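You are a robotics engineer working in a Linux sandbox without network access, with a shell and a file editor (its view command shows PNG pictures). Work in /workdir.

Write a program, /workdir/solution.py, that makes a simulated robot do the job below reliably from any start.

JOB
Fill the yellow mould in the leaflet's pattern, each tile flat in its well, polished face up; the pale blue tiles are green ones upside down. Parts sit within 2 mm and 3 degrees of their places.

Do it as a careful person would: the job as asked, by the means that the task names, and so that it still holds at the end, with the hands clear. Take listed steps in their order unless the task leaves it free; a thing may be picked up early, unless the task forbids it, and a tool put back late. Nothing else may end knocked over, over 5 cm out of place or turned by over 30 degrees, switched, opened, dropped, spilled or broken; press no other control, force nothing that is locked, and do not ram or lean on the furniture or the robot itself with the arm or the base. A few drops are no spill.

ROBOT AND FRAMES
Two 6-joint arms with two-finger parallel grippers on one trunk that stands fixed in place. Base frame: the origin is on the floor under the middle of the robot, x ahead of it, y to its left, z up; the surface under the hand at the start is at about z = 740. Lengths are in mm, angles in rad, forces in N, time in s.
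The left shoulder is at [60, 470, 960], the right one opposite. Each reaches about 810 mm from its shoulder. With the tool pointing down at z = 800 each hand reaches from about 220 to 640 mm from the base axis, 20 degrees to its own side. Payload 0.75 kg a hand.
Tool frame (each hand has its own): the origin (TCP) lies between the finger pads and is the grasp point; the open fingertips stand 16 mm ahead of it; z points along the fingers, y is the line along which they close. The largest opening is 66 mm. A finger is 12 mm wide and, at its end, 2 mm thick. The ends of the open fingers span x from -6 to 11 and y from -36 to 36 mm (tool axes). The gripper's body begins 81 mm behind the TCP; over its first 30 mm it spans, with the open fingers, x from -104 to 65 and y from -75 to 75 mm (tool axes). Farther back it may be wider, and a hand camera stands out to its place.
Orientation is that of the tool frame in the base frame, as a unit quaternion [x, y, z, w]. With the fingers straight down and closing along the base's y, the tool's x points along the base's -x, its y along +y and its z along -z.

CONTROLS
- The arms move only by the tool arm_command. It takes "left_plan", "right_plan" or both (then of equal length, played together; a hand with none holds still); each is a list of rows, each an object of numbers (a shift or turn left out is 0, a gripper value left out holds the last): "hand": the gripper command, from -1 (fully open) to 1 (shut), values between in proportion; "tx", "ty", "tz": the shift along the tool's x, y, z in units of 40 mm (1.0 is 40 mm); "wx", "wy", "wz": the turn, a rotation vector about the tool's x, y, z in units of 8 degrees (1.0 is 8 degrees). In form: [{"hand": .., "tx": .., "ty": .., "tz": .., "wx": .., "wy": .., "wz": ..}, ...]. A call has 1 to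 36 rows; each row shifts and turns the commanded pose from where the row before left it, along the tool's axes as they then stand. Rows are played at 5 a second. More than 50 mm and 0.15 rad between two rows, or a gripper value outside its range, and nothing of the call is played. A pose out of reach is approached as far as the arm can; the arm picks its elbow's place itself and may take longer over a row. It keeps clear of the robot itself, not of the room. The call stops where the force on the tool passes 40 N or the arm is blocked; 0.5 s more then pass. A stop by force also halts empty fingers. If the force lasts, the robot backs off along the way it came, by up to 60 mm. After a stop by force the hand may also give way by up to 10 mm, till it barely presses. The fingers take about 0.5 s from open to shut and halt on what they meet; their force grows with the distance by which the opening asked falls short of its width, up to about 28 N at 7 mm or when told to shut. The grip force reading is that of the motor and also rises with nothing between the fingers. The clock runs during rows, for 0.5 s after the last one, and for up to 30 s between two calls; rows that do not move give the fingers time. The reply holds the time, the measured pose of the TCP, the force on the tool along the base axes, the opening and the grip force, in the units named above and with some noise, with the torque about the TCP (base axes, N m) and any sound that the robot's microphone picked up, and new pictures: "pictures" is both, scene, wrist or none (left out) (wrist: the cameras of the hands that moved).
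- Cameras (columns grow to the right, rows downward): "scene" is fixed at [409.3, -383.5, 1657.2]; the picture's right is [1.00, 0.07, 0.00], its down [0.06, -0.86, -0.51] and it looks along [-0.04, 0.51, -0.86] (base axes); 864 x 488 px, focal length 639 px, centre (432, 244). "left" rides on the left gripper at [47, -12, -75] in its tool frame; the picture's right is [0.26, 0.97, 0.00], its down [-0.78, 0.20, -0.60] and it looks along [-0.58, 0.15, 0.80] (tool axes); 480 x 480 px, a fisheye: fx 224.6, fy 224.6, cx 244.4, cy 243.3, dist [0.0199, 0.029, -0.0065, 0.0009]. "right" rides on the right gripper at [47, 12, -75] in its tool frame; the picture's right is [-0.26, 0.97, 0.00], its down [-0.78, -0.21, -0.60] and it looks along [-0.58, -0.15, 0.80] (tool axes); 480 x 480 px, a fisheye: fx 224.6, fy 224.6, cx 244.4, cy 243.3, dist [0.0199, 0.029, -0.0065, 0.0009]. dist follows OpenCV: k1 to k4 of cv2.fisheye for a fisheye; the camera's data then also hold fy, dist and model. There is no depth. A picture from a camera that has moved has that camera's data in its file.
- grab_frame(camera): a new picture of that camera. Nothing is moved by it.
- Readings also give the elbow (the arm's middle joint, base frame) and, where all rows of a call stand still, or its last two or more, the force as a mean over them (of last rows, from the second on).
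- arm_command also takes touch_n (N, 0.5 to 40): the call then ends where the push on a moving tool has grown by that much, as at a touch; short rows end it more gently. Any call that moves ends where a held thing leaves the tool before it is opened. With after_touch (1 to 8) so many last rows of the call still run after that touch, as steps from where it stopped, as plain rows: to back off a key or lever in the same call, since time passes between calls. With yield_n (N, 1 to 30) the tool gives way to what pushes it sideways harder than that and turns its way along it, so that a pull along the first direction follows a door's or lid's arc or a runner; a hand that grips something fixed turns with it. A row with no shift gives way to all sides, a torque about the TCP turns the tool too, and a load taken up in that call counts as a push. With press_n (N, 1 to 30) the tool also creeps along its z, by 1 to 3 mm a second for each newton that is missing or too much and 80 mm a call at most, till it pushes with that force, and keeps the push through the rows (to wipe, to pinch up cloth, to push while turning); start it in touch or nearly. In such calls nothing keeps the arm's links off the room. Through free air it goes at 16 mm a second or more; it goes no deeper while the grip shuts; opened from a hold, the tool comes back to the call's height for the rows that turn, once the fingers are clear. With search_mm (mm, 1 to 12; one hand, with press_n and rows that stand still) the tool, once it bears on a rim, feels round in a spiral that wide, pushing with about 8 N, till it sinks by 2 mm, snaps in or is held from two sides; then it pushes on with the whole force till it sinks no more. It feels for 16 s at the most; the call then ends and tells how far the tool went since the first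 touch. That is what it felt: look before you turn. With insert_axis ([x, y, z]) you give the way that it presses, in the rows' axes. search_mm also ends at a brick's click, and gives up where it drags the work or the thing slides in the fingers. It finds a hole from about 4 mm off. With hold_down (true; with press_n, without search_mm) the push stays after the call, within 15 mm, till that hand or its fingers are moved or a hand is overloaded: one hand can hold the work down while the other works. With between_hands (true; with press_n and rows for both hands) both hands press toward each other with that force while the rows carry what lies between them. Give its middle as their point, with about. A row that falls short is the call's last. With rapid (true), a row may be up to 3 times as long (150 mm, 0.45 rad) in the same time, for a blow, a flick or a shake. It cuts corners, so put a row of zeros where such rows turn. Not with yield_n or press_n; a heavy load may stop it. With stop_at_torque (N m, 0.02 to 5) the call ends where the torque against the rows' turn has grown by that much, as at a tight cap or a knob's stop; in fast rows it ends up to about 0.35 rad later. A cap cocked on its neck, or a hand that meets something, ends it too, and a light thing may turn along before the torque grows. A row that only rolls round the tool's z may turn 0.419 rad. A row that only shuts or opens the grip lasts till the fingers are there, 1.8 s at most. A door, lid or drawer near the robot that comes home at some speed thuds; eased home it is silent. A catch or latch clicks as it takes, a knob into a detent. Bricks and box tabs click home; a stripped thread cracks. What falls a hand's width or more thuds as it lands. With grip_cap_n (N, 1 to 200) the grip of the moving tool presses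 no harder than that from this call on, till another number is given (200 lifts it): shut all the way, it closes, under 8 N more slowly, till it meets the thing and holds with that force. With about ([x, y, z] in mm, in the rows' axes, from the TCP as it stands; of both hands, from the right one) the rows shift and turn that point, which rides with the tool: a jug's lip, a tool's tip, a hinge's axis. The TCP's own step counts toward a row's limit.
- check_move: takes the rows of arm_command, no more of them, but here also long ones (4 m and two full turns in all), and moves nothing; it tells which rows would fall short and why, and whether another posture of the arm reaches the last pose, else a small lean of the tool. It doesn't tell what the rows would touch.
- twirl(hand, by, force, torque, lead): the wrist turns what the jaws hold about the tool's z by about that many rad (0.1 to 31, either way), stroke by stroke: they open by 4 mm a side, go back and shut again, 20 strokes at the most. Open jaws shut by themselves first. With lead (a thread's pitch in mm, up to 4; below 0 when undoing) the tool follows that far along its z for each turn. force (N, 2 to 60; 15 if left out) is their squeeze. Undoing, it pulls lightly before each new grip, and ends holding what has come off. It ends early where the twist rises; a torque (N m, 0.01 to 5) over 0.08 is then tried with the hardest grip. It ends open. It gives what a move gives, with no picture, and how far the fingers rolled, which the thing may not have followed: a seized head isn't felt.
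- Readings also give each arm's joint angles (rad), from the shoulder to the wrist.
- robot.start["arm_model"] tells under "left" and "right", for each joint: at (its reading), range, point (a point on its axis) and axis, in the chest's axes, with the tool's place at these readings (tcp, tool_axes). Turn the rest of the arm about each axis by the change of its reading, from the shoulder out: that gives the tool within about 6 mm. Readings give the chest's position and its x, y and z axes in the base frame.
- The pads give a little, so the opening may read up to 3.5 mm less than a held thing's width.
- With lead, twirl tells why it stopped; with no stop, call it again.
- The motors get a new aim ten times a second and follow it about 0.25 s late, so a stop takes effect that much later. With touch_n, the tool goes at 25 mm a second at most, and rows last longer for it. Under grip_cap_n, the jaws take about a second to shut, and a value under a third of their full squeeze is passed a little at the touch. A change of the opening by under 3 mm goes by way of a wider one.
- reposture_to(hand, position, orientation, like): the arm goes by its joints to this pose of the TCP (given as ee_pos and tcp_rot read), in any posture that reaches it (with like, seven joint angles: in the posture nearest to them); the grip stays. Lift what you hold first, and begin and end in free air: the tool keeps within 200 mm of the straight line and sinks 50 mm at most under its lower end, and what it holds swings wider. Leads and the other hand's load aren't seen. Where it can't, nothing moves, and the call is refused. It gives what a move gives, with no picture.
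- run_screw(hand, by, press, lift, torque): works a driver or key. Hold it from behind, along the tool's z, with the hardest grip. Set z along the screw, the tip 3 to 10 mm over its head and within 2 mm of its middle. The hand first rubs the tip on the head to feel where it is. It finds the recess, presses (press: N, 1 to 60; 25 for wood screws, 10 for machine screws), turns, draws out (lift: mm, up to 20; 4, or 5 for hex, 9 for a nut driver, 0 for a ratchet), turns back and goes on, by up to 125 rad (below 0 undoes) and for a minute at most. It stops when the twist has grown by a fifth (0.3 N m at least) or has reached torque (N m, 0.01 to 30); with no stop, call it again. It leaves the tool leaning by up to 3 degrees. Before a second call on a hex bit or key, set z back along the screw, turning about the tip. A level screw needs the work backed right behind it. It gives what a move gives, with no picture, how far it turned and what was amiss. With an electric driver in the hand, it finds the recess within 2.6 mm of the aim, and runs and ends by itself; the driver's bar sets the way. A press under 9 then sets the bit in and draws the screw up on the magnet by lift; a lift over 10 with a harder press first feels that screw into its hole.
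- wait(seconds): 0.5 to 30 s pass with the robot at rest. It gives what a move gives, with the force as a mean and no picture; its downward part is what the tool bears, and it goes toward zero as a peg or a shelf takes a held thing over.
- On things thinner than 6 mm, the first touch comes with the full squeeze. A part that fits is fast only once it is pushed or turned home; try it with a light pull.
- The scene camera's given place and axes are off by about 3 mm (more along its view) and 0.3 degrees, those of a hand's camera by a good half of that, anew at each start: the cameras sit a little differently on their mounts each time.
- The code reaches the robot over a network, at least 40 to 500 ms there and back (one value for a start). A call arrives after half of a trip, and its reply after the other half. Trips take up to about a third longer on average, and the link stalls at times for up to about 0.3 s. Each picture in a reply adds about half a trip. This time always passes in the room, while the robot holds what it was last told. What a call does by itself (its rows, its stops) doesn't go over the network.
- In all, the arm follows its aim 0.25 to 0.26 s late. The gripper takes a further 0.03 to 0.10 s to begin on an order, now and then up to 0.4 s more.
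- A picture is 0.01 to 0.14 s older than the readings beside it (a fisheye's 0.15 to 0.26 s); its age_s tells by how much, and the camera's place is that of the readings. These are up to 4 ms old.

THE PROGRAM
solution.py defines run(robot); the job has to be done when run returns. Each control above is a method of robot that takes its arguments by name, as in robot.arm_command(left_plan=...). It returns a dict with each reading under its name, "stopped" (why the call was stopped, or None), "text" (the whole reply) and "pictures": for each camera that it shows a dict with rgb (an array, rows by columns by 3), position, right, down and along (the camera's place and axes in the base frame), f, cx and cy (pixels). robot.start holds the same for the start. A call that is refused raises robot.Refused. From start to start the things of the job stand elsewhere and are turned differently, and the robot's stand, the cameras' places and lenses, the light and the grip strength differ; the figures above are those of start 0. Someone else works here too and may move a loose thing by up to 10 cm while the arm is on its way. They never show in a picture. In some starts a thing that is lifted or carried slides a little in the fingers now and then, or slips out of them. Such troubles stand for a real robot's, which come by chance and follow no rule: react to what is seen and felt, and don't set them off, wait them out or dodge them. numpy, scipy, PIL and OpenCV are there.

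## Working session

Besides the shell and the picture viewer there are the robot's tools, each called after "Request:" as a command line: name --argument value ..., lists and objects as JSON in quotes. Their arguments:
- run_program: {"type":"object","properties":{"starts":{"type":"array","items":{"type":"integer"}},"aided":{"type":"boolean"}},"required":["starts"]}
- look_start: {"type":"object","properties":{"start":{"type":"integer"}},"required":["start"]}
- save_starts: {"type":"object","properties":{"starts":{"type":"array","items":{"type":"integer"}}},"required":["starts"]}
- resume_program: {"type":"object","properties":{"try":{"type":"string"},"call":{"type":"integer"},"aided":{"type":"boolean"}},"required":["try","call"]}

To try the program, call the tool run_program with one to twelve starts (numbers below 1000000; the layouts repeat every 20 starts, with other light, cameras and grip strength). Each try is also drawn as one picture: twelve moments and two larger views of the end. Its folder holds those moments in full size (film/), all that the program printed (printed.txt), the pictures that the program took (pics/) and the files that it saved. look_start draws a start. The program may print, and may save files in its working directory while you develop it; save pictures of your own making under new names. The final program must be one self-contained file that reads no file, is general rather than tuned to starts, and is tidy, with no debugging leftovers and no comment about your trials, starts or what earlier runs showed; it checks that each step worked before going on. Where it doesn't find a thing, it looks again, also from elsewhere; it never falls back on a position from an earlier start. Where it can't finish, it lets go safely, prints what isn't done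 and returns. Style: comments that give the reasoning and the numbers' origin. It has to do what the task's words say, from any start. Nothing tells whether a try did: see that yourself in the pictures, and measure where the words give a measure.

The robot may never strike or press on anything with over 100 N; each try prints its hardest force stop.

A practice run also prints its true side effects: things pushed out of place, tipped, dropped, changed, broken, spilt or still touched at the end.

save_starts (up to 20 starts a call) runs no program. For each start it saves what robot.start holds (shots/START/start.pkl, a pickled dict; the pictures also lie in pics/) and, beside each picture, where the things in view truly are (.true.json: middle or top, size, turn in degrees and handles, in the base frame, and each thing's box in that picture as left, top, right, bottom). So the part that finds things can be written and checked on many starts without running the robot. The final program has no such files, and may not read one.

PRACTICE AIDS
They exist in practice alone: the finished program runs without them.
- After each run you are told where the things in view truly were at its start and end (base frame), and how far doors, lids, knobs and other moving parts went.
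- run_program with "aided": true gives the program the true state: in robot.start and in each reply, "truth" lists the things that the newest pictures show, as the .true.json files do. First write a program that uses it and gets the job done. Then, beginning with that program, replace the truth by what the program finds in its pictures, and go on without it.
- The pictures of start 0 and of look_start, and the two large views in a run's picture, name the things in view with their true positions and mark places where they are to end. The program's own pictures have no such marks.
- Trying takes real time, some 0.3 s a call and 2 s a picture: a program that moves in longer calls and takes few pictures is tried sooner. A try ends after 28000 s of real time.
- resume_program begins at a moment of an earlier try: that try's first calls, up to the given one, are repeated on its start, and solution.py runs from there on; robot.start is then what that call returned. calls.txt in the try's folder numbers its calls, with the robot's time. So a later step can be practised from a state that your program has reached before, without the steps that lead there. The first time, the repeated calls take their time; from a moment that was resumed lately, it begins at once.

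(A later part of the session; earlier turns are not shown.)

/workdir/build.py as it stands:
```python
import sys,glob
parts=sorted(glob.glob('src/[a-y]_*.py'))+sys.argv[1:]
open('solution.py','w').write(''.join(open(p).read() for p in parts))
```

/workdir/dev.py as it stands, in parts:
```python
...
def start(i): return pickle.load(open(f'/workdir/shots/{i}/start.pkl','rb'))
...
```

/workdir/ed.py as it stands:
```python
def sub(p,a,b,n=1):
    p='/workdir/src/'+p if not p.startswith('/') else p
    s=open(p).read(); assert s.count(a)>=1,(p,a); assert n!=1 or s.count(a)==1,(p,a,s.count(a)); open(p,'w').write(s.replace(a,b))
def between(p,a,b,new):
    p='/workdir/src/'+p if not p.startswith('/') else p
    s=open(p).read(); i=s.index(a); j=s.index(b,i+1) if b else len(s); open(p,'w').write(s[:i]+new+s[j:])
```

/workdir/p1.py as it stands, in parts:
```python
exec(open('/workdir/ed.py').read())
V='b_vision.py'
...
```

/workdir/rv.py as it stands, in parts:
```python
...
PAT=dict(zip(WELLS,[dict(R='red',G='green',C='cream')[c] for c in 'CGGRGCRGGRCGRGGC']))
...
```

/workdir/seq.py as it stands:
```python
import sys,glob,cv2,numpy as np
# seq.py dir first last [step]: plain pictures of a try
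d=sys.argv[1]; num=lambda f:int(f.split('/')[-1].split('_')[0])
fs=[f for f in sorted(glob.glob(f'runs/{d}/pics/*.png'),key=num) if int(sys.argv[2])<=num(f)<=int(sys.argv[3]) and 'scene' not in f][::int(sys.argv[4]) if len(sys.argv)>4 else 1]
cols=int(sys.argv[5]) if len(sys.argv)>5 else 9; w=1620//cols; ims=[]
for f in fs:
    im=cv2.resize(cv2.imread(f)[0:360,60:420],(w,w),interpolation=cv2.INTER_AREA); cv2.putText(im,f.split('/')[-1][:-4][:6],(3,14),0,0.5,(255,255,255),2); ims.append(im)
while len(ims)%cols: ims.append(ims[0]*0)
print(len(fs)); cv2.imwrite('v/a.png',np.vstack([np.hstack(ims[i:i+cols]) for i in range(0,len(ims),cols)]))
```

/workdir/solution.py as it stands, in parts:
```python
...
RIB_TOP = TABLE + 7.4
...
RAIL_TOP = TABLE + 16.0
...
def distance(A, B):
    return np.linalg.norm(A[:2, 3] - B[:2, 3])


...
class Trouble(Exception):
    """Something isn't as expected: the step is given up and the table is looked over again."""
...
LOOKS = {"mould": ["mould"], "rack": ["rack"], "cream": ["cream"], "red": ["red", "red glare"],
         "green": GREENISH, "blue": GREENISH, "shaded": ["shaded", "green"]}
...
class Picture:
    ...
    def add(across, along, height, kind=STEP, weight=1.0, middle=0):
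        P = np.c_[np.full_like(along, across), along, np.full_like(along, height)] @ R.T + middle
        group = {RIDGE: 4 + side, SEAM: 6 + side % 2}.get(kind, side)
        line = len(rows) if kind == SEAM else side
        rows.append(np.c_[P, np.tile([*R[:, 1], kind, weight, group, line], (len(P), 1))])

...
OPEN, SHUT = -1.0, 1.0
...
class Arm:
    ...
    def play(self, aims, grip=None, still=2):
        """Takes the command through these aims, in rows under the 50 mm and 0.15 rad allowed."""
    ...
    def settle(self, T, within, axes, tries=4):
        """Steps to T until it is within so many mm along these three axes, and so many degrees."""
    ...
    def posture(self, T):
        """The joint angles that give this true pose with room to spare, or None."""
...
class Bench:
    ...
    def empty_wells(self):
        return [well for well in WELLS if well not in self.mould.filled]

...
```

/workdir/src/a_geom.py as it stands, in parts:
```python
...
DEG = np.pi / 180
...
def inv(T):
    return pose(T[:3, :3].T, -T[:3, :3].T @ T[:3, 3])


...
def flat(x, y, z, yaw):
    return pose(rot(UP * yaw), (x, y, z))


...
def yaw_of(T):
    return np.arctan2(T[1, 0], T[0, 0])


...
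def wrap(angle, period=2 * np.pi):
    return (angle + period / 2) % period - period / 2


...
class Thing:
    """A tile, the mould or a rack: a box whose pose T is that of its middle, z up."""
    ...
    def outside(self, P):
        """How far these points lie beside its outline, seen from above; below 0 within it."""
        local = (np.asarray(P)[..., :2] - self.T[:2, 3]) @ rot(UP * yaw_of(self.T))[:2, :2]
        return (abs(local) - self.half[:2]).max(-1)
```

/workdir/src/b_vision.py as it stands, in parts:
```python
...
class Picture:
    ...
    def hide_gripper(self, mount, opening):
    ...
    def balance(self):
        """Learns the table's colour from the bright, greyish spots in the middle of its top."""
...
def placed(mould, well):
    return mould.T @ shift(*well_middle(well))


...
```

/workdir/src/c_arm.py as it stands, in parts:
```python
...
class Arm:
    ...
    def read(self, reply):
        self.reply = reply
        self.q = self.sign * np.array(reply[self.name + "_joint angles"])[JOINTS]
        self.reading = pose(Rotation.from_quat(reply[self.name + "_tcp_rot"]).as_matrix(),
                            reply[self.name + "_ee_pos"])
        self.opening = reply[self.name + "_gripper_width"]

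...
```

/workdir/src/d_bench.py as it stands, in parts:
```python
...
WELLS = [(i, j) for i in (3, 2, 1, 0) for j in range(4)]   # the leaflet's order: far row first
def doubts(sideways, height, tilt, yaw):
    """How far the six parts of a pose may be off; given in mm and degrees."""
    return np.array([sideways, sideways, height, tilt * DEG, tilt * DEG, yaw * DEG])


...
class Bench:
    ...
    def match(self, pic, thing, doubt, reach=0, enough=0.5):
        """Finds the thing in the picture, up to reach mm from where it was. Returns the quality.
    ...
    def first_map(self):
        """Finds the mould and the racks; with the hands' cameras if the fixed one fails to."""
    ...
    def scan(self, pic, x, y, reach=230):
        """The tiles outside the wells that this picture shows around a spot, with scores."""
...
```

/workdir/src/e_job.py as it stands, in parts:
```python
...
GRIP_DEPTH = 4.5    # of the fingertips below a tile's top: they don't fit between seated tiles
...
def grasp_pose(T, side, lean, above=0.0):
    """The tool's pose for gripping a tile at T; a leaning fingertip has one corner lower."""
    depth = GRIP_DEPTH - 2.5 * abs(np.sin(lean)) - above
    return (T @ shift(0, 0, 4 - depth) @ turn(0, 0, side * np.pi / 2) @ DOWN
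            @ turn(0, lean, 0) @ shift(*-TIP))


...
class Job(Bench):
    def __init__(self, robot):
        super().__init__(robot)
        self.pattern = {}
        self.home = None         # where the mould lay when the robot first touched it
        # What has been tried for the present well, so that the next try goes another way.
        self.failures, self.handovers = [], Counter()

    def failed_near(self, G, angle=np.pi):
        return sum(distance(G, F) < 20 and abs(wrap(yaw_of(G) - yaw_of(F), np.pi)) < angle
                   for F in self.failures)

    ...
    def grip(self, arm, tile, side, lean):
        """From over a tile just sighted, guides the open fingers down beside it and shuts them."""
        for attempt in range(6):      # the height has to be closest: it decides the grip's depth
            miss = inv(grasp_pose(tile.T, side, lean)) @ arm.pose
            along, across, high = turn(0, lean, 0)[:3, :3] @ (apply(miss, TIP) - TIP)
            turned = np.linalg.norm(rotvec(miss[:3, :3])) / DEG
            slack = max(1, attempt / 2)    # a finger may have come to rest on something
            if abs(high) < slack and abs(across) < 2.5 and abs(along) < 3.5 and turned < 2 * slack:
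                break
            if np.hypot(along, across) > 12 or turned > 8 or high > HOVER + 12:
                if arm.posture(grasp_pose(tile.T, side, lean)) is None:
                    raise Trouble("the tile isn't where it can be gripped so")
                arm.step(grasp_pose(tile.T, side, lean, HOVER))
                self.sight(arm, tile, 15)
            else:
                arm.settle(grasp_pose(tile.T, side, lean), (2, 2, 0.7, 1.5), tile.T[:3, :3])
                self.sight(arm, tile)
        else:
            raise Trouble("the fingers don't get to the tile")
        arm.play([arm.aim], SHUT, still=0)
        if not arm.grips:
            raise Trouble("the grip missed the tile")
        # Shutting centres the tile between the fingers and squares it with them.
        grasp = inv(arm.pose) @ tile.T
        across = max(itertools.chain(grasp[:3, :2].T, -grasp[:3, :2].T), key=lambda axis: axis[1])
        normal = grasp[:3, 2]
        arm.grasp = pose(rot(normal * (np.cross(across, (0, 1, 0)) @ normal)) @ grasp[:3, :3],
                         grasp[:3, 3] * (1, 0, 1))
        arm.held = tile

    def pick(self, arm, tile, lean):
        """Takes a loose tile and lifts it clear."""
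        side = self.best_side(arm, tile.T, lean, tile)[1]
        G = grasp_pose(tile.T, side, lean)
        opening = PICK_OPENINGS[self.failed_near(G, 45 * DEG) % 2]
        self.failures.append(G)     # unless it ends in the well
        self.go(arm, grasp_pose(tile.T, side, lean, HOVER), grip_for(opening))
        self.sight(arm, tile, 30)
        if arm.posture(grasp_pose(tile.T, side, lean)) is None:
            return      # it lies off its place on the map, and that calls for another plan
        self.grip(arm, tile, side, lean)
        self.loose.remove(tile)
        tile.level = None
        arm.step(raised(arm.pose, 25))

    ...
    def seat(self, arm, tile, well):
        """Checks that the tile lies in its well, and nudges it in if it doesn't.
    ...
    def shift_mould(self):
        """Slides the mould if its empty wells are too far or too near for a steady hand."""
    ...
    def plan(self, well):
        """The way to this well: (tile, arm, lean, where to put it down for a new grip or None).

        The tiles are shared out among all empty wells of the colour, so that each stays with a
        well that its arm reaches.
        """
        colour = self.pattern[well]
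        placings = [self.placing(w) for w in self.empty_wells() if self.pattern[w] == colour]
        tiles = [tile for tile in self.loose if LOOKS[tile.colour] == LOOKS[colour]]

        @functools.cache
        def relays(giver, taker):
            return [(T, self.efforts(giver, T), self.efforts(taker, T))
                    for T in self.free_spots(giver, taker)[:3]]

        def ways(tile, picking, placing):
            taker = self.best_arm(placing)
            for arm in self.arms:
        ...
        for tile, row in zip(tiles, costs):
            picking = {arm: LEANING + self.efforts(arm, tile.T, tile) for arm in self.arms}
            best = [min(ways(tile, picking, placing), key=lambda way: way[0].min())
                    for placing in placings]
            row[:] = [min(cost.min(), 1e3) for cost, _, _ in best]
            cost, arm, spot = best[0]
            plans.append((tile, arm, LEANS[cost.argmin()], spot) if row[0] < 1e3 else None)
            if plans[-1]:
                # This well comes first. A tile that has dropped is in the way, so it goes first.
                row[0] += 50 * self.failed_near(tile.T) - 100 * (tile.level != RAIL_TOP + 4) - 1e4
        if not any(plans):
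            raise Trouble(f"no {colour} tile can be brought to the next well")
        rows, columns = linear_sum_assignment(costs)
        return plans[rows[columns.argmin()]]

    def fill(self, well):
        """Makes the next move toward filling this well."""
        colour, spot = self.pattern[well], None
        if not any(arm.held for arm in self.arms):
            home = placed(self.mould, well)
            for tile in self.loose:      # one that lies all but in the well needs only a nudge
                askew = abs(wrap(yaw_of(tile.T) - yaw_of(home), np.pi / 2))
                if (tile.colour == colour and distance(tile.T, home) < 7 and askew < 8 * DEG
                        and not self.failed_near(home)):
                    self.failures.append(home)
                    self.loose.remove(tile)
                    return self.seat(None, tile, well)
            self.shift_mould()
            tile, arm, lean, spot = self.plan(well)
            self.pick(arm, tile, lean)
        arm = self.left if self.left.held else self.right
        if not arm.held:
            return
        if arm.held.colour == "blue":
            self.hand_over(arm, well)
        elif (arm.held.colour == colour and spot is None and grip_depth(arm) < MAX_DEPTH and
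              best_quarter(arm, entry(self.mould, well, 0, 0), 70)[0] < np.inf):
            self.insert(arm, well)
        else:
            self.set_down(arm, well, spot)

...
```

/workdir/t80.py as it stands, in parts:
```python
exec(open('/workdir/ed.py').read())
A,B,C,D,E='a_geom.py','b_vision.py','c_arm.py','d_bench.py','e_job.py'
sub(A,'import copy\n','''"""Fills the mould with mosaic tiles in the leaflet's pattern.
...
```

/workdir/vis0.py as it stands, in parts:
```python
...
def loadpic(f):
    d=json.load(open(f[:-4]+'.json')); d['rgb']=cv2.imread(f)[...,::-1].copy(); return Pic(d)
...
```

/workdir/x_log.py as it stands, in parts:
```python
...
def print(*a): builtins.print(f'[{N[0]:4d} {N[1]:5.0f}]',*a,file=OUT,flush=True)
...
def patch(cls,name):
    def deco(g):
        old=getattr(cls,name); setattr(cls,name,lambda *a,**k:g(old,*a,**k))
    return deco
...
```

View /workdir/v/a.png

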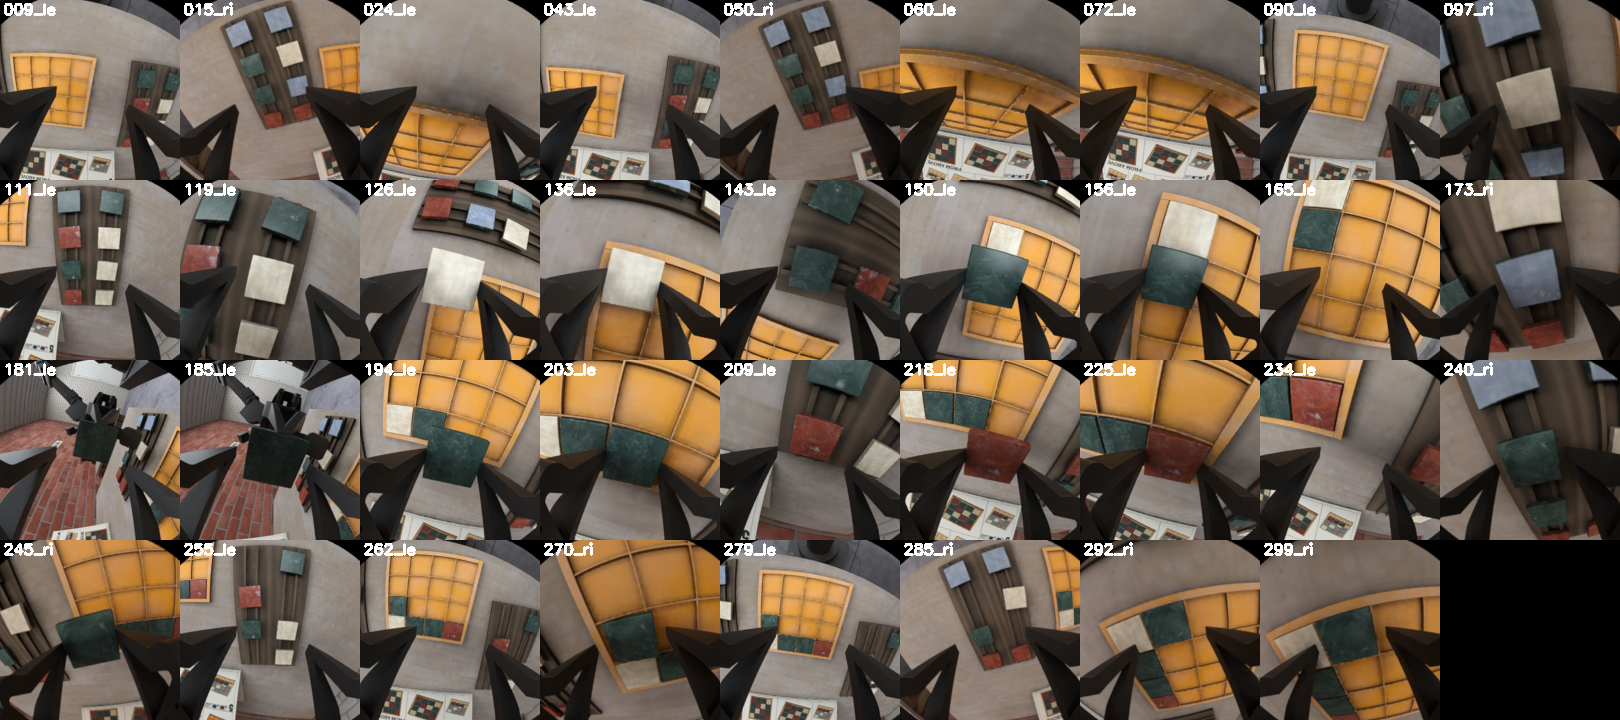

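```bash
cd /workdir && python3 seq.py 034_start245 240 520 1 10; cp v/a.png v/b.png; python3 seq.py 034_start245 521 760 1 10
```

```text
73
52
```

View /workdir/v/b.png

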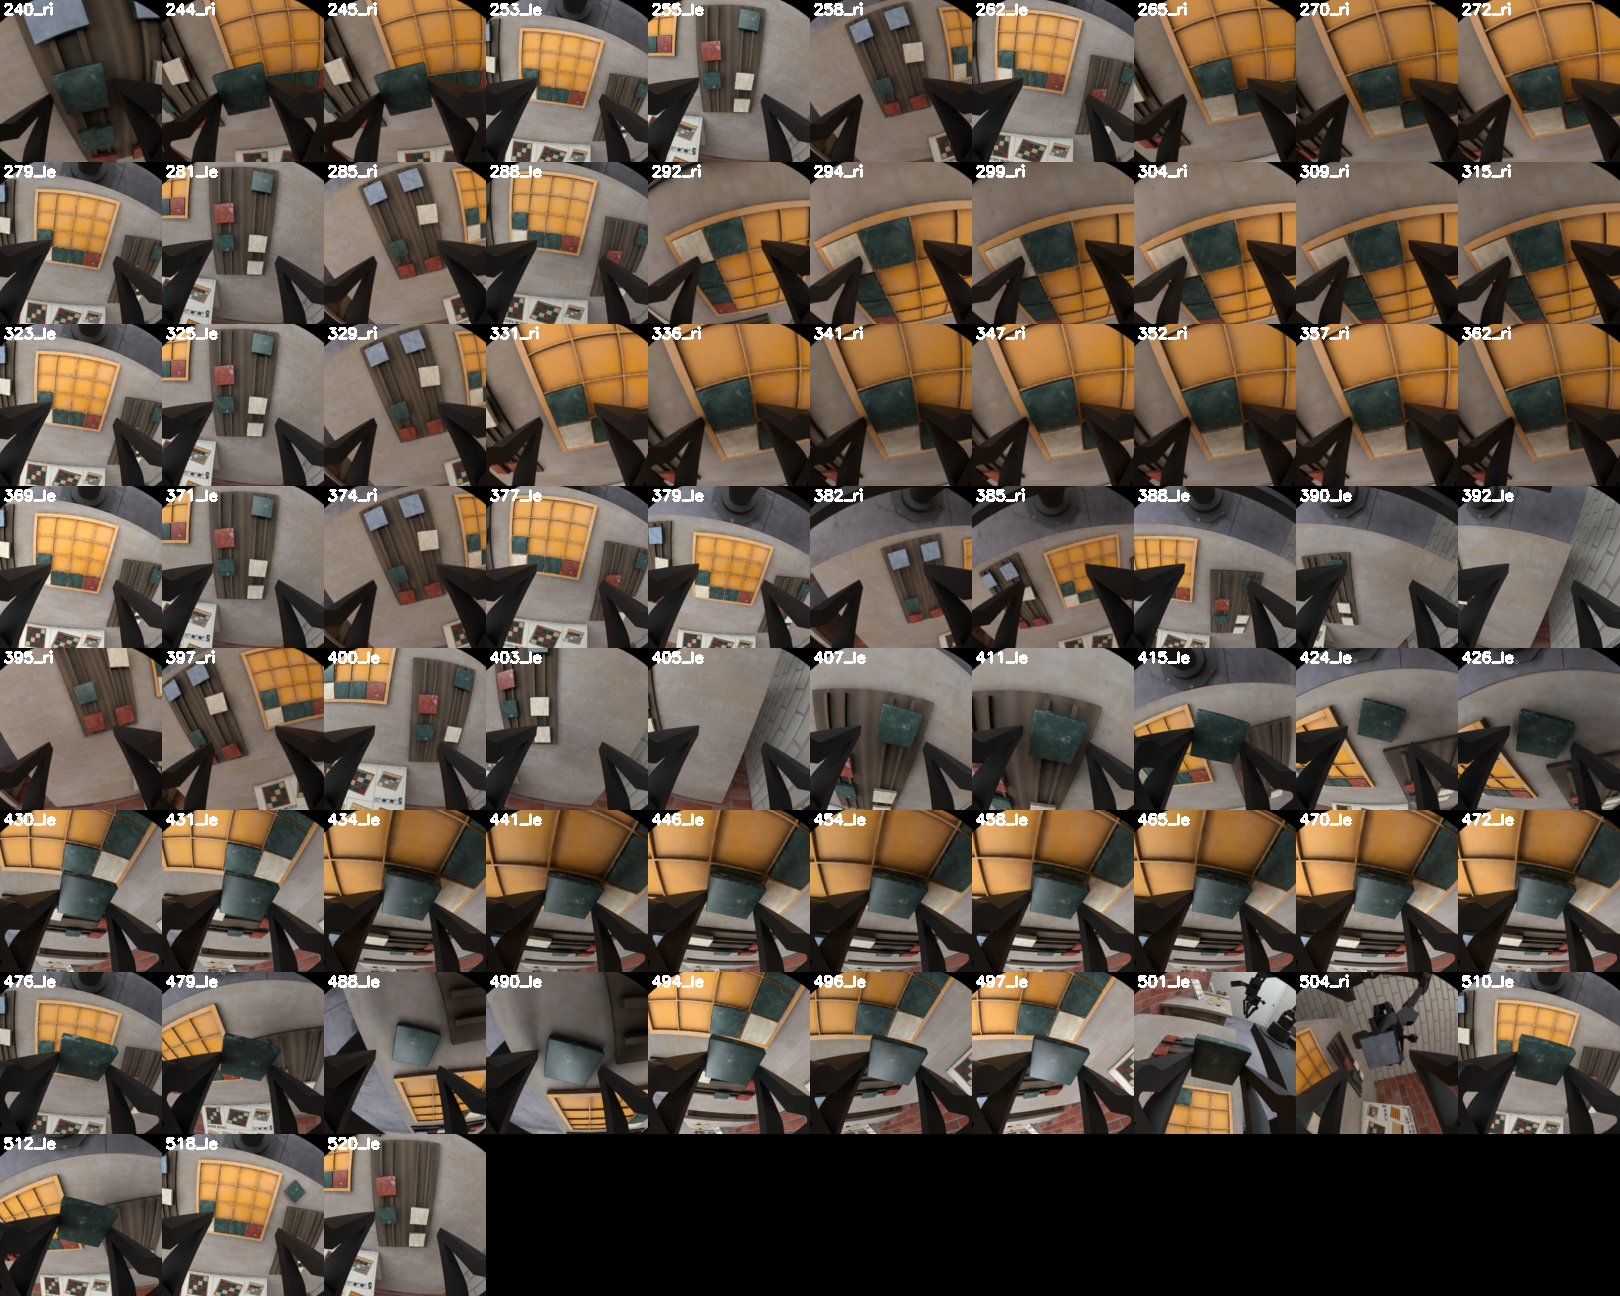

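View /workdir/v/a.png

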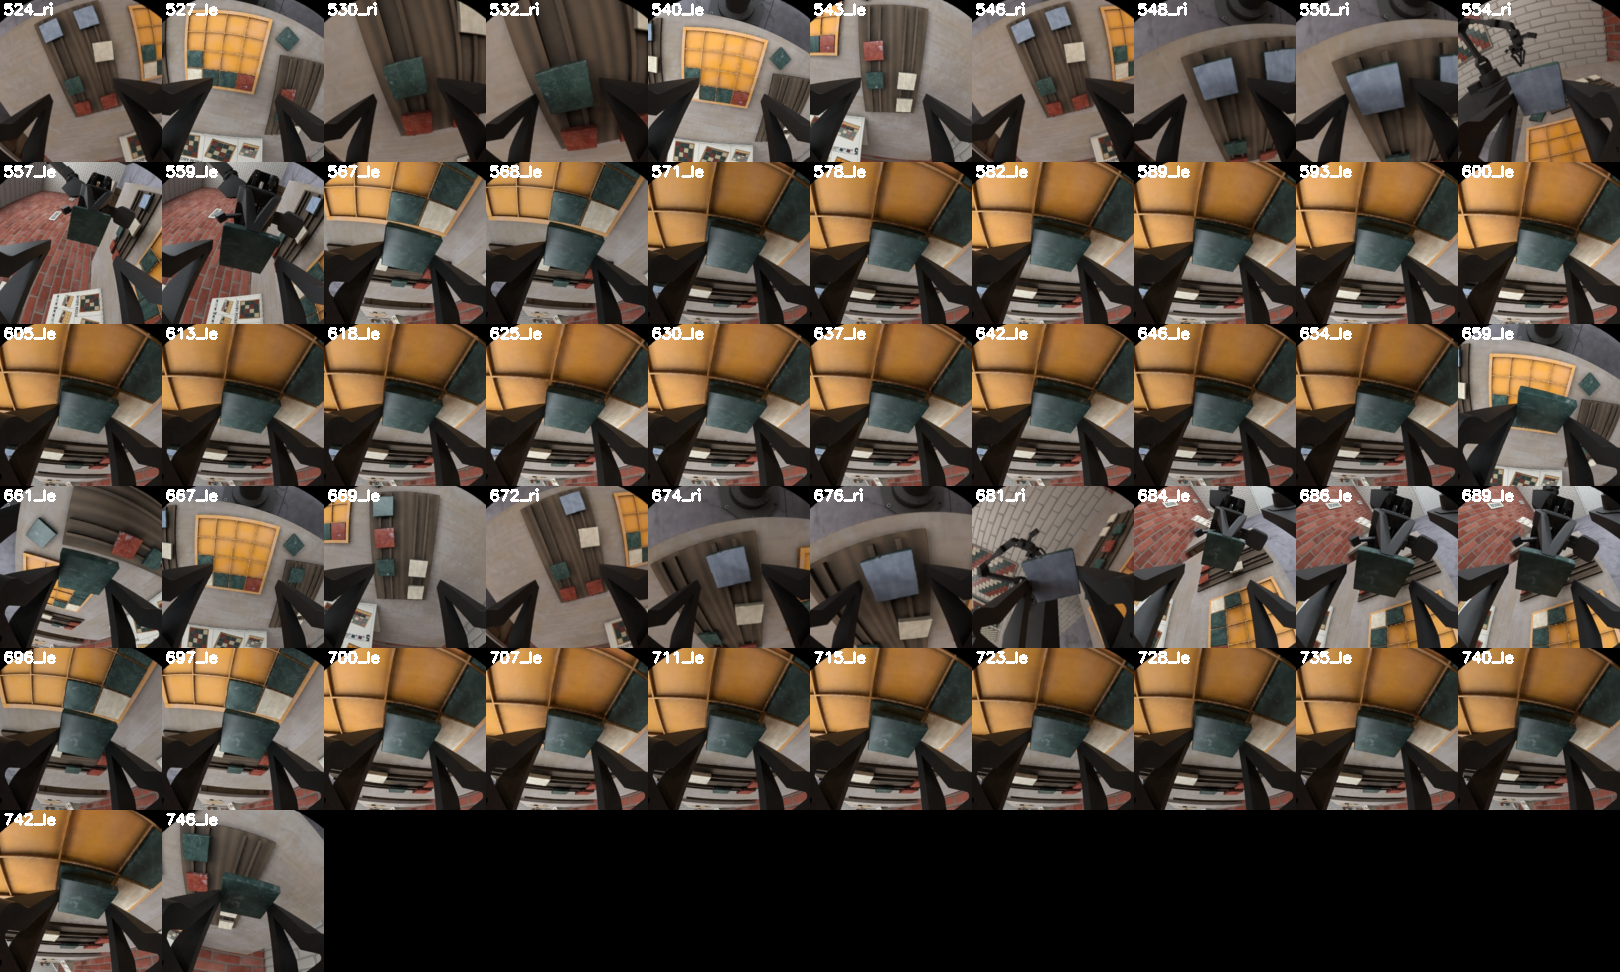

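```bash
cd /workdir && python3 seq.py 034_start245 253 292 1 6
```

```text
12
```

View /workdir/v/a.png

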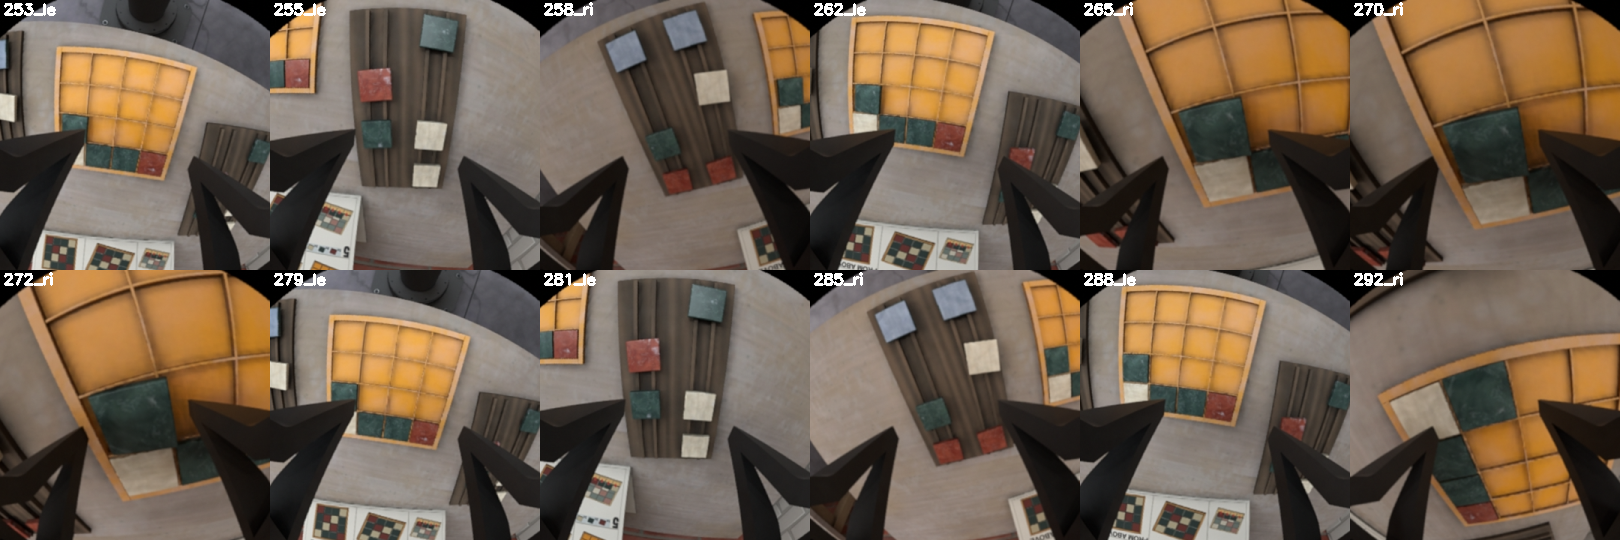

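```bash
cd /workdir && cat > t95.py <<'E'
exec(open('/workdir/rv.py').read())
class R:
    class Refused(Exception): pass
r=R(); r.start=start(245); b=Job(r); b.first_map(); b.charted=[]
b.mould.T=flat(425,22,744,4*DEG); b.mould.filled={w:Thing(PAT[w],np.eye(4)) for w in WELLS[:4]}
arm=b.left
for n in (253,262,279,288,323,377):
    p=loadpic(f'runs/034_start245/pics/{n}_left.png'); p.T=p.T@inv(arm.given_mount)@arm.mount; p.hide_gripper(arm.mount,66)
    if n==253: p.balance(); tb=p.table
    p.table=tb; T0=b.mould.T
    s=b.match(p,b.mould,doubts(6,3,4,4),60); p.T=T0@inv(b.mould.T)@p.T; b.mould.T=T0
    s=b.match(p,b.mould,doubts(2,3,2,2),0); p.T=T0@inv(b.mould.T)@p.T; b.mould.T=T0
    home=placed(b.mould,WELLS[4])
    print(n,round(s,2),[(round(s,2),t.colour,(t.T[:3,3]-home[:3,3]).round(1),round(wrap(yaw_of(t.T)-yaw_of(home),np.pi/2)/DEG,1)) for s,t in b.scan(p,*T0[:2,3]) if b.mould.outside(t.T[:3,3])<10])
E
OMP_NUM_THREADS=1 python3 t95.py
```

```text
253 0.7 []
262 0.65 [(np.float64(1.87), 'green', array([-1.1,  7.4, 11.5]), np.float64(-1.4))]
279 0.66 []
288 0.69 [(np.float64(1.82), 'green', array([-1. ,  5.1, 10. ]), np.float64(0.0))]
323 0.74 [(np.float64(1.52), 'green', array([-1.8,  3.5,  8.3]), np.float64(-0.3))]
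377 0.68 [(np.float64(1.85), 'green', array([-0.4,  1. ,  0.6]), np.float64(-1.3))]
```

```bash
cd /workdir && python3 - <<'E'
exec(open('/workdir/ed.py').read())
sub('e_job.py','self.handovers','self.tried',0)
sub('e_job.py','''        """From over a tile just sighted, guides the open fingers down beside it and shuts them."""
        for attempt in range(6):      # the height has to be closest: it decides the grip's depth
            miss = inv(grasp_pose(tile.T, side, lean)) @ arm.pose
''','''        """From over a tile just sighted, guides the open fingers down beside it and shuts them."""
        for attempt in range(6):      # the height has to be closest: it decides the grip's depth
            # A tile that has fallen into a well stands out by 3.6 mm, of which 3 can be gripped.
            sunk = np.clip(RIB_TOP + 0.6 + GRIP_DEPTH - 4 - tile.T[2, 3], 0, GRIP_DEPTH - 3)
            goal = grasp_pose(tile.T, side, lean, sunk * (self.mould.outside(tile.T[:3, 3]) < 0))
            miss = inv(goal) @ arm.pose
''')
sub('e_job.py','''                if arm.posture(grasp_pose(tile.T, side, lean)) is None:
                    raise''','''                if arm.posture(goal) is None:
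                    raise''')
sub('e_job.py','arm.settle(grasp_pose(tile.T, side, lean), (2, 2, 0.7, 1.5), tile.T[:3, :3])','arm.settle(goal, (2, 2, 0.7, 1.5), tile.T[:3, :3])')
sub('e_job.py','''    def pick(self, arm, tile, lean):
''','''    def needs_nudge(self, tile):
        """Whether a dropped tile lies all but in the next well. Nudges and grips take turns."""
        well = self.empty_wells()[0]
        home = placed(self.mould, well)
        askew = abs(wrap(yaw_of(tile.T) - yaw_of(home), np.pi / 2))
        return (tile.colour == self.pattern[well] and distance(tile.T, home) < 7 and askew < 8 * DEG
                and 2 * self.tried["nudge"] <= self.failed_near(home))

    def pick(self, arm, tile, lean):
''')
sub('e_job.py','''        if arm.posture(grasp_pose(tile.T, side, lean)) is None:
            return  ''','''        if arm.posture(grasp_pose(tile.T, side, lean)) is None or self.needs_nudge(tile):
            return  ''')
between('e_job.py','''            home = placed(self.mould, well)
            for tile in self.loose:      # one''','''            self.shift_mould()
            tile, arm''','''            for tile in filter(self.needs_nudge, self.loose):
                self.tried["nudge"] += 1
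                self.loose.remove(tile)
                return self.seat(None, tile, well)
''')
sub('e_job.py','''        tiles = [tile for tile in self.loose if LOOKS[tile.colour] == LOOKS[colour]]
''','''        over = [tile for tile in self.loose if tile.outside(placed(self.mould, well)[:3, 3]) < 22]
        tiles = [tile for tile in self.loose if LOOKS[tile.colour] == LOOKS[colour] or tile in over]
''')
sub('e_job.py','''                # This well comes first. A tile that has dropped is in the way, so it goes first.
                row[0] += 50 * self.failed_near(tile.T) - 100 * (tile.level != RAIL_TOP + 4) - 1e4
''','''                # This well comes first. A tile that has dropped is in the way, so it gets the first
                # two tries; and three more, whatever its colour, if it lies over this well.
                tries = 2 * (tile.level != RAIL_TOP + 4) + 3 * (tile in over)
                row[0] += 50 * (self.failed_near(tile.T) - tries) - 1e4
''')
E
cat > e11.py <<'E'


# ---- practice harness: loses tiles in and over the wells
HS=dict(done=set(),rng=None,swap=None)
@patch(Job,'fill')
def _(old,self,well):
    if HS['rng'] is None:
        rng=HS['rng']=np.random.default_rng(int(self.robot.start['left_ee_pos'][0]*10))
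        ws=[WELLS[k] for k in rng.permutation(16)]; HS['mode']=dict(zip(ws,'AABBB'))
        HS['mode'][next(w for w in ws[5:] if WELLS.index(w)<10)]='C'; print('harness',HS['mode'])
    if HS['mode'].get(well)=='C' and well not in HS['done'] and not HS['swap']:
        HS['swap']=self.pattern[well]; self.pattern[well]='red' if HS['swap']!='red' else 'cream'
    return old(self,well)
@patch(Job,'seat')
def _(old,self,arm,tile,well):
    m=HS['mode'].get(well)
    if m in ('A','C') and well not in HS['done']:
        HS['done'].add(well)
        if m=='C': self.pattern[well]=HS['swap']
        raise Trouble('harness '+m+str(well))
    if arm is None: print('  NUDGE',well)
    return old(self,arm,tile,well)
@patch(Job,'sight')
def _(old,self,arm,thing,*a):
    r=old(self,arm,thing,*a); well=getattr(self,'cur',None)
    if arm.held and thing is self.mould and well and HS['mode'].get(well)=='B' and well not in HS['done'] and arm.held.T[2,3]<770:
        HS['done'].add(well); arm.play([arm.aim],OPEN); raise Trouble('harness B'+str(well))
    return r
E
python3 build.py; awk 'length>100' solution.py; python3 build.py x_log.py e11.py; rm -f log.txt; tail -25 x_log.py
```

```text
_sip=sides_in_place
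def sides_in_place(*a):
    s=_sip(*a); SIDES[0]=''.join('.' if np.isnan(x) else str(int(x)) for x in s); return s
@patch(Arm,'restart')
def _(old,arm):
    if arm.aim is not None: print('  restart',arm.short_of(arm.aim[:6]-arm.droop(arm.q))*[1,1,1,1e3,1e3,1e3])
    old(arm)
@patch(Job,'shift_mould')
def _(old,self):
    T=self.mould.T; old(self)
    if distance(T,self.mould.T)>1: print('  drawn',fmt(difference(self.mould.T,T)))
@patch(Job,'push_home')
def _(old,self):
    T=self.mould.T; a=self.astray(); r=old(self)
    print('  pushed',r,fmt(difference(self.mould.T,T)),'astray',round(a),'->',round(self.astray())); return r
class Enough(Exception): pass
_run=run
def run(robot):
    try: _run(Proxy(robot))
    except Enough: pass
    except Exception: print(traceback.format_exc()); builtins.print('CRASH',traceback.format_exc()[-300:])
    finally: pickle.dump(LOG,open('log.pkl','wb'))
@patch(Job,'plan')
def _(old,self,well):
    r=old(self,well); print(well,self.pattern[well],r[0].colour,r[3] is not None,r[1].name,round(r[2]/DEG)); return r
```

Request:
run_program --starts '[239,245,1001,1038]'

```text
start 239: the program ran to its end; ended at 1515 s after 805 calls; force stops 0; side effects: none; picture: runs/039_start239/film.png
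truly, at the start (base frame, mm): sample mould middle [431.0, 146.0, 744.0], turned -84.0 degrees; red mosaic tile middle [547.0, 377.0, 760.0], turned -84.0 degrees; green mosaic tile middle [308.0, 353.0, 760.0], turned -83.0 degrees; green mosaic tile middle [442.0, -47.0, 760.0], turned -89.0 degrees; cream mosaic tile middle [459.0, 456.0, 760.0], turned -87.0 degrees; green mosaic tile middle [300.0, 442.0, 760.0], turned -90.0 degrees; red mosaic tile middle [522.0, -46.0, 760.0], turned -84.0 degrees; cream mosaic tile middle [380.0, 448.0, 760.0], turned -84.0 degrees; green mosaic tile middle [467.0, 369.0, 760.0], turned -83.0 degrees; green mosaic tile middle [285.0, -142.0, 760.0], turned -87.0 degrees; cream mosaic tile middle [362.0, -49.0, 760.0], turned -86.0 degrees; red mosaic tile middle [387.0, 361.0, 760.0], turned -81.0 degrees; green mosaic tile middle [365.0, -138.0, 760.0], turned -90.0 degrees; cream mosaic tile middle [539.0, 464.0, 760.0], turned -86.0 degrees; green mosaic tile middle [282.0, -54.0, 760.0], turned -86.0 degrees; green mosaic tile middle [445.0, -135.0, 760.0], turned -87.0 degrees
truly, at the end (base frame, mm): sample mould middle [412.0, 154.0, 744.0], turned -83.0 degrees; red mosaic tile middle [391.0, 126.0, 747.0], turned -173.0 degrees; green mosaic tile middle [485.0, 188.0, 747.0], turned -83.0 degrees; green mosaic tile middle [397.0, 75.0, 747.0], turned -173.0 degrees; cream mosaic tile middle [384.0, 176.0, 747.0], turned -173.0 degrees; green mosaic tile middle [428.0, 234.0, 747.0], turned -83.0 degrees; red mosaic tile middle [346.0, 69.0, 747.0], turned 7.0 degrees; cream mosaic tile middle [441.0, 132.0, 747.0], turned -173.0 degrees; green mosaic tile middle [447.0, 81.0, 747.0], turned -173.0 degrees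; green mosaic tile middle [378.0, 227.0, 747.0], turned -173.0 degrees; cream mosaic tile middle [327.0, 220.0, 747.0], turned 7.0 degrees; red mosaic tile middle [435.0, 183.0, 747.0], turned -173.0 degrees; green mosaic tile middle [491.0, 138.0, 747.0], turned -83.0 degrees; cream mosaic tile middle [497.0, 87.0, 747.0], turned -83.0 degrees; green mosaic tile middle [340.0, 120.0, 747.0], turned -173.0 degrees; green mosaic tile middle [333.0, 170.0, 747.0], turned 7.0 degrees

start 245: the program ran to its end; ended at 1334 s after 832 calls; force stops 0; side effects: none; picture: runs/039_start245/film.png
truly, at the start (base frame, mm): sample mould middle [522.0, -9.0, 744.0], turned 93.0 degrees; red mosaic tile middle [650.0, 284.0, 760.0], turned -76.0 degrees; green mosaic tile middle [417.0, 227.0, 760.0], turned -75.0 degrees; green mosaic tile middle [499.0, -193.0, 760.0], turned -88.0 degrees; cream mosaic tile middle [553.0, 350.0, 760.0], turned -79.0 degrees; green mosaic tile middle [397.0, 313.0, 760.0], turned -82.0 degrees; red mosaic tile middle [579.0, -191.0, 760.0], turned -83.0 degrees; cream mosaic tile middle [475.0, 331.0, 760.0], turned -76.0 degrees; green mosaic tile middle [573.0, 265.0, 760.0], turned -75.0 degrees; green mosaic tile middle [344.0, -290.0, 760.0], turned -86.0 degrees; cream mosaic tile middle [419.0, -197.0, 760.0], turned -85.0 degrees; red mosaic tile middle [495.0, 246.0, 760.0], turned -73.0 degrees; green mosaic tile middle [424.0, -285.0, 760.0], turned -89.0 degrees; cream mosaic tile middle [631.0, 369.0, 760.0], turned -77.0 degrees; green mosaic tile middle [339.0, -203.0, 760.0], turned -85.0 degrees; green mosaic tile middle [504.0, -281.0, 760.0], turned -86.0 degrees
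truly, at the end (base frame, mm): sample mould middle [370.0, 45.0, 744.0], turned 90.0 degrees; red mosaic tile middle [395.0, 71.0, 747.0], turned -180.0 degrees; green mosaic tile middle [446.0, 19.0, 747.0], turned 90.0 degrees; green mosaic tile middle [499.0, -193.0, 760.0], turned -88.0 degrees; cream mosaic tile middle [344.0, 20.0, 747.0], turned -180.0 degrees; green mosaic tile middle [396.0, -31.0, 747.0], turned 0.0 degrees; red mosaic tile middle [579.0, -193.0, 760.0], turned -83.0 degrees; cream mosaic tile middle [475.0, 331.0, 760.0], turned -76.0 degrees; green mosaic tile middle [446.0, 70.0, 747.0], turned -180.0 degrees; green mosaic tile middle [395.0, 121.0, 747.0], turned 90.0 degrees; cream mosaic tile middle [447.0, -31.0, 747.0], turned 0.0 degrees; red mosaic tile middle [446.0, 122.0, 747.0], turned -90.0 degrees; green mosaic tile middle [424.0, -285.0, 760.0], turned -89.0 degrees; cream mosaic tile middle [395.0, 20.0, 747.0], turned -180.0 degrees; green mosaic tile middle [339.0, -203.0, 760.0], turned -85.0 degrees; green mosaic tile middle [345.0, -31.0, 747.0], turned 0.0 degrees

start 1001: the program ran to its end; ended at 2066 s after 1175 calls; force stops 0; side effects: none; picture: runs/039_start1001/film.png
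truly, at the start (base frame, mm): sample mould middle [488.0, 98.0, 744.0], turned 98.0 degrees; red mosaic tile middle [537.0, 339.0, 760.0], turned -95.0 degrees; green mosaic tile middle [298.0, 361.0, 760.0], turned -94.0 degrees; green mosaic tile middle [506.0, -111.0, 760.0], turned -90.0 degrees; cream mosaic tile middle [466.0, 434.0, 760.0], turned -98.0 degrees; green mosaic tile middle [307.0, 449.0, 760.0], turned -101.0 degrees; red mosaic tile middle [586.0, -111.0, 760.0], turned -85.0 degrees; cream mosaic tile middle [386.0, 440.0, 760.0], turned -94.0 degrees; green mosaic tile middle [457.0, 346.0, 760.0], turned -94.0 degrees; green mosaic tile middle [348.0, -203.0, 760.0], turned -88.0 degrees; cream mosaic tile middle [426.0, -112.0, 760.0], turned -87.0 degrees; red mosaic tile middle [377.0, 354.0, 760.0], turned -92.0 degrees; green mosaic tile middle [428.0, -200.0, 760.0], turned -91.0 degrees; cream mosaic tile middle [545.0, 426.0, 760.0], turned -96.0 degrees; green mosaic tile middle [346.0, -116.0, 760.0], turned -86.0 degrees; green mosaic tile middle [508.0, -198.0, 760.0], turned -88.0 degrees
truly, at the end (base frame, mm): sample mould middle [432.0, 149.0, 744.0], turned 98.0 degrees; red mosaic tile middle [497.0, 235.0, 747.0], turned -82.0 degrees; green mosaic tile middle [511.0, 134.0, 747.0], turned -82.0 degrees; green mosaic tile middle [506.0, -111.0, 760.0], turned -90.0 degrees; cream mosaic tile middle [466.0, 434.0, 760.0], turned -98.0 degrees; green mosaic tile middle [307.0, 449.0, 760.0], turned -101.0 degrees; red mosaic tile middle [586.0, -111.0, 760.0], turned -85.0 degrees; cream mosaic tile middle [458.0, 130.0, 755.0], turned -171.0 degrees; green mosaic tile middle [457.0, 346.0, 760.0], turned -94.0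 degrees; green mosaic tile middle [348.0, -203.0, 760.0], turned -88.0 degrees; cream mosaic tile middle [426.0, -112.0, 760.0], turned -87.0 degrees; red mosaic tile middle [453.0, 178.0, 747.0], turned -82.0 degrees; green mosaic tile middle [468.0, 76.0, 747.0], turned -82.0 degrees; cream mosaic tile middle [518.0, 84.0, 747.0], turned -172.0 degrees; green mosaic tile middle [504.0, 185.0, 747.0], turned -82.0 degrees; green mosaic tile middle [508.0, -198.0, 760.0], turned -88.0 degrees

start 1038: the program ran to its end; ended at 1228 s after 776 calls; force stops 0; side effects: none; picture: runs/039_start1038/film.png
truly, at the start (base frame, mm): sample mould middle [346.0, 148.0, 744.0], turned -104.0 degrees; red mosaic tile middle [477.0, 395.0, 760.0], turned -95.0 degrees; green mosaic tile middle [238.0, 416.0, 760.0], turned -94.0 degrees; green mosaic tile middle [392.0, -87.0, 760.0], turned -87.0 degrees; cream mosaic tile middle [406.0, 489.0, 760.0], turned -98.0 degrees; green mosaic tile middle [247.0, 504.0, 760.0], turned -100.0 degrees; red mosaic tile middle [472.0, -83.0, 760.0], turned -82.0 degrees; cream mosaic tile middle [327.0, 495.0, 760.0], turned -94.0 degrees; green mosaic tile middle [398.0, 402.0, 760.0], turned -94.0 degrees; green mosaic tile middle [239.0, -188.0, 760.0], turned -85.0 degrees; cream mosaic tile middle [313.0, -92.0, 760.0], turned -84.0 degrees; red mosaic tile middle [318.0, 409.0, 760.0], turned -92.0 degrees; green mosaic tile middle [319.0, -180.0, 760.0], turned -88.0 degrees; cream mosaic tile middle [486.0, 482.0, 760.0], turned -96.0 degrees; green mosaic tile middle [233.0, -100.0, 760.0], turned -83.0 degrees; green mosaic tile middle [399.0, -174.0, 760.0], turned -85.0 degrees
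truly, at the end (base frame, mm): sample mould middle [373.0, 157.0, 744.0], turned -107.0 degrees; red mosaic tile middle [278.0, 106.0, 747.0], turned 163.0 degrees; green mosaic tile middle [327.0, 91.0, 747.0], turned -107.0 degrees; green mosaic tile middle [370.0, 238.0, 747.0], turned -107.0 degrees; cream mosaic tile middle [321.0, 252.0, 747.0], turned -107.0 degrees; green mosaic tile middle [439.0, 111.0, 747.0], turned -106.0 degrees; red mosaic tile middle [342.0, 140.0, 747.0], turned -16.0 degrees; cream mosaic tile middle [356.0, 189.0, 747.0], turned -106.0 degrees; green mosaic tile middle [419.0, 223.0, 747.0], turned -106.0 degrees; green mosaic tile middle [292.0, 155.0, 747.0], turned 164.0 degrees; cream mosaic tile middle [425.0, 62.0, 747.0], turned -17.0 degrees; red mosaic tile middle [468.0, 209.0, 747.0], turned -107.0 degrees; green mosaic tile middle [307.0, 204.0, 747.0], turned -106.0 degrees; cream mosaic tile middle [391.0, 125.0, 747.0], turned -107.0 degrees; green mosaic tile middle [376.0, 77.0, 747.0], turned 164.0 degrees; green mosaic tile middle [454.0, 160.0, 747.0], turned -16.0 degrees
```

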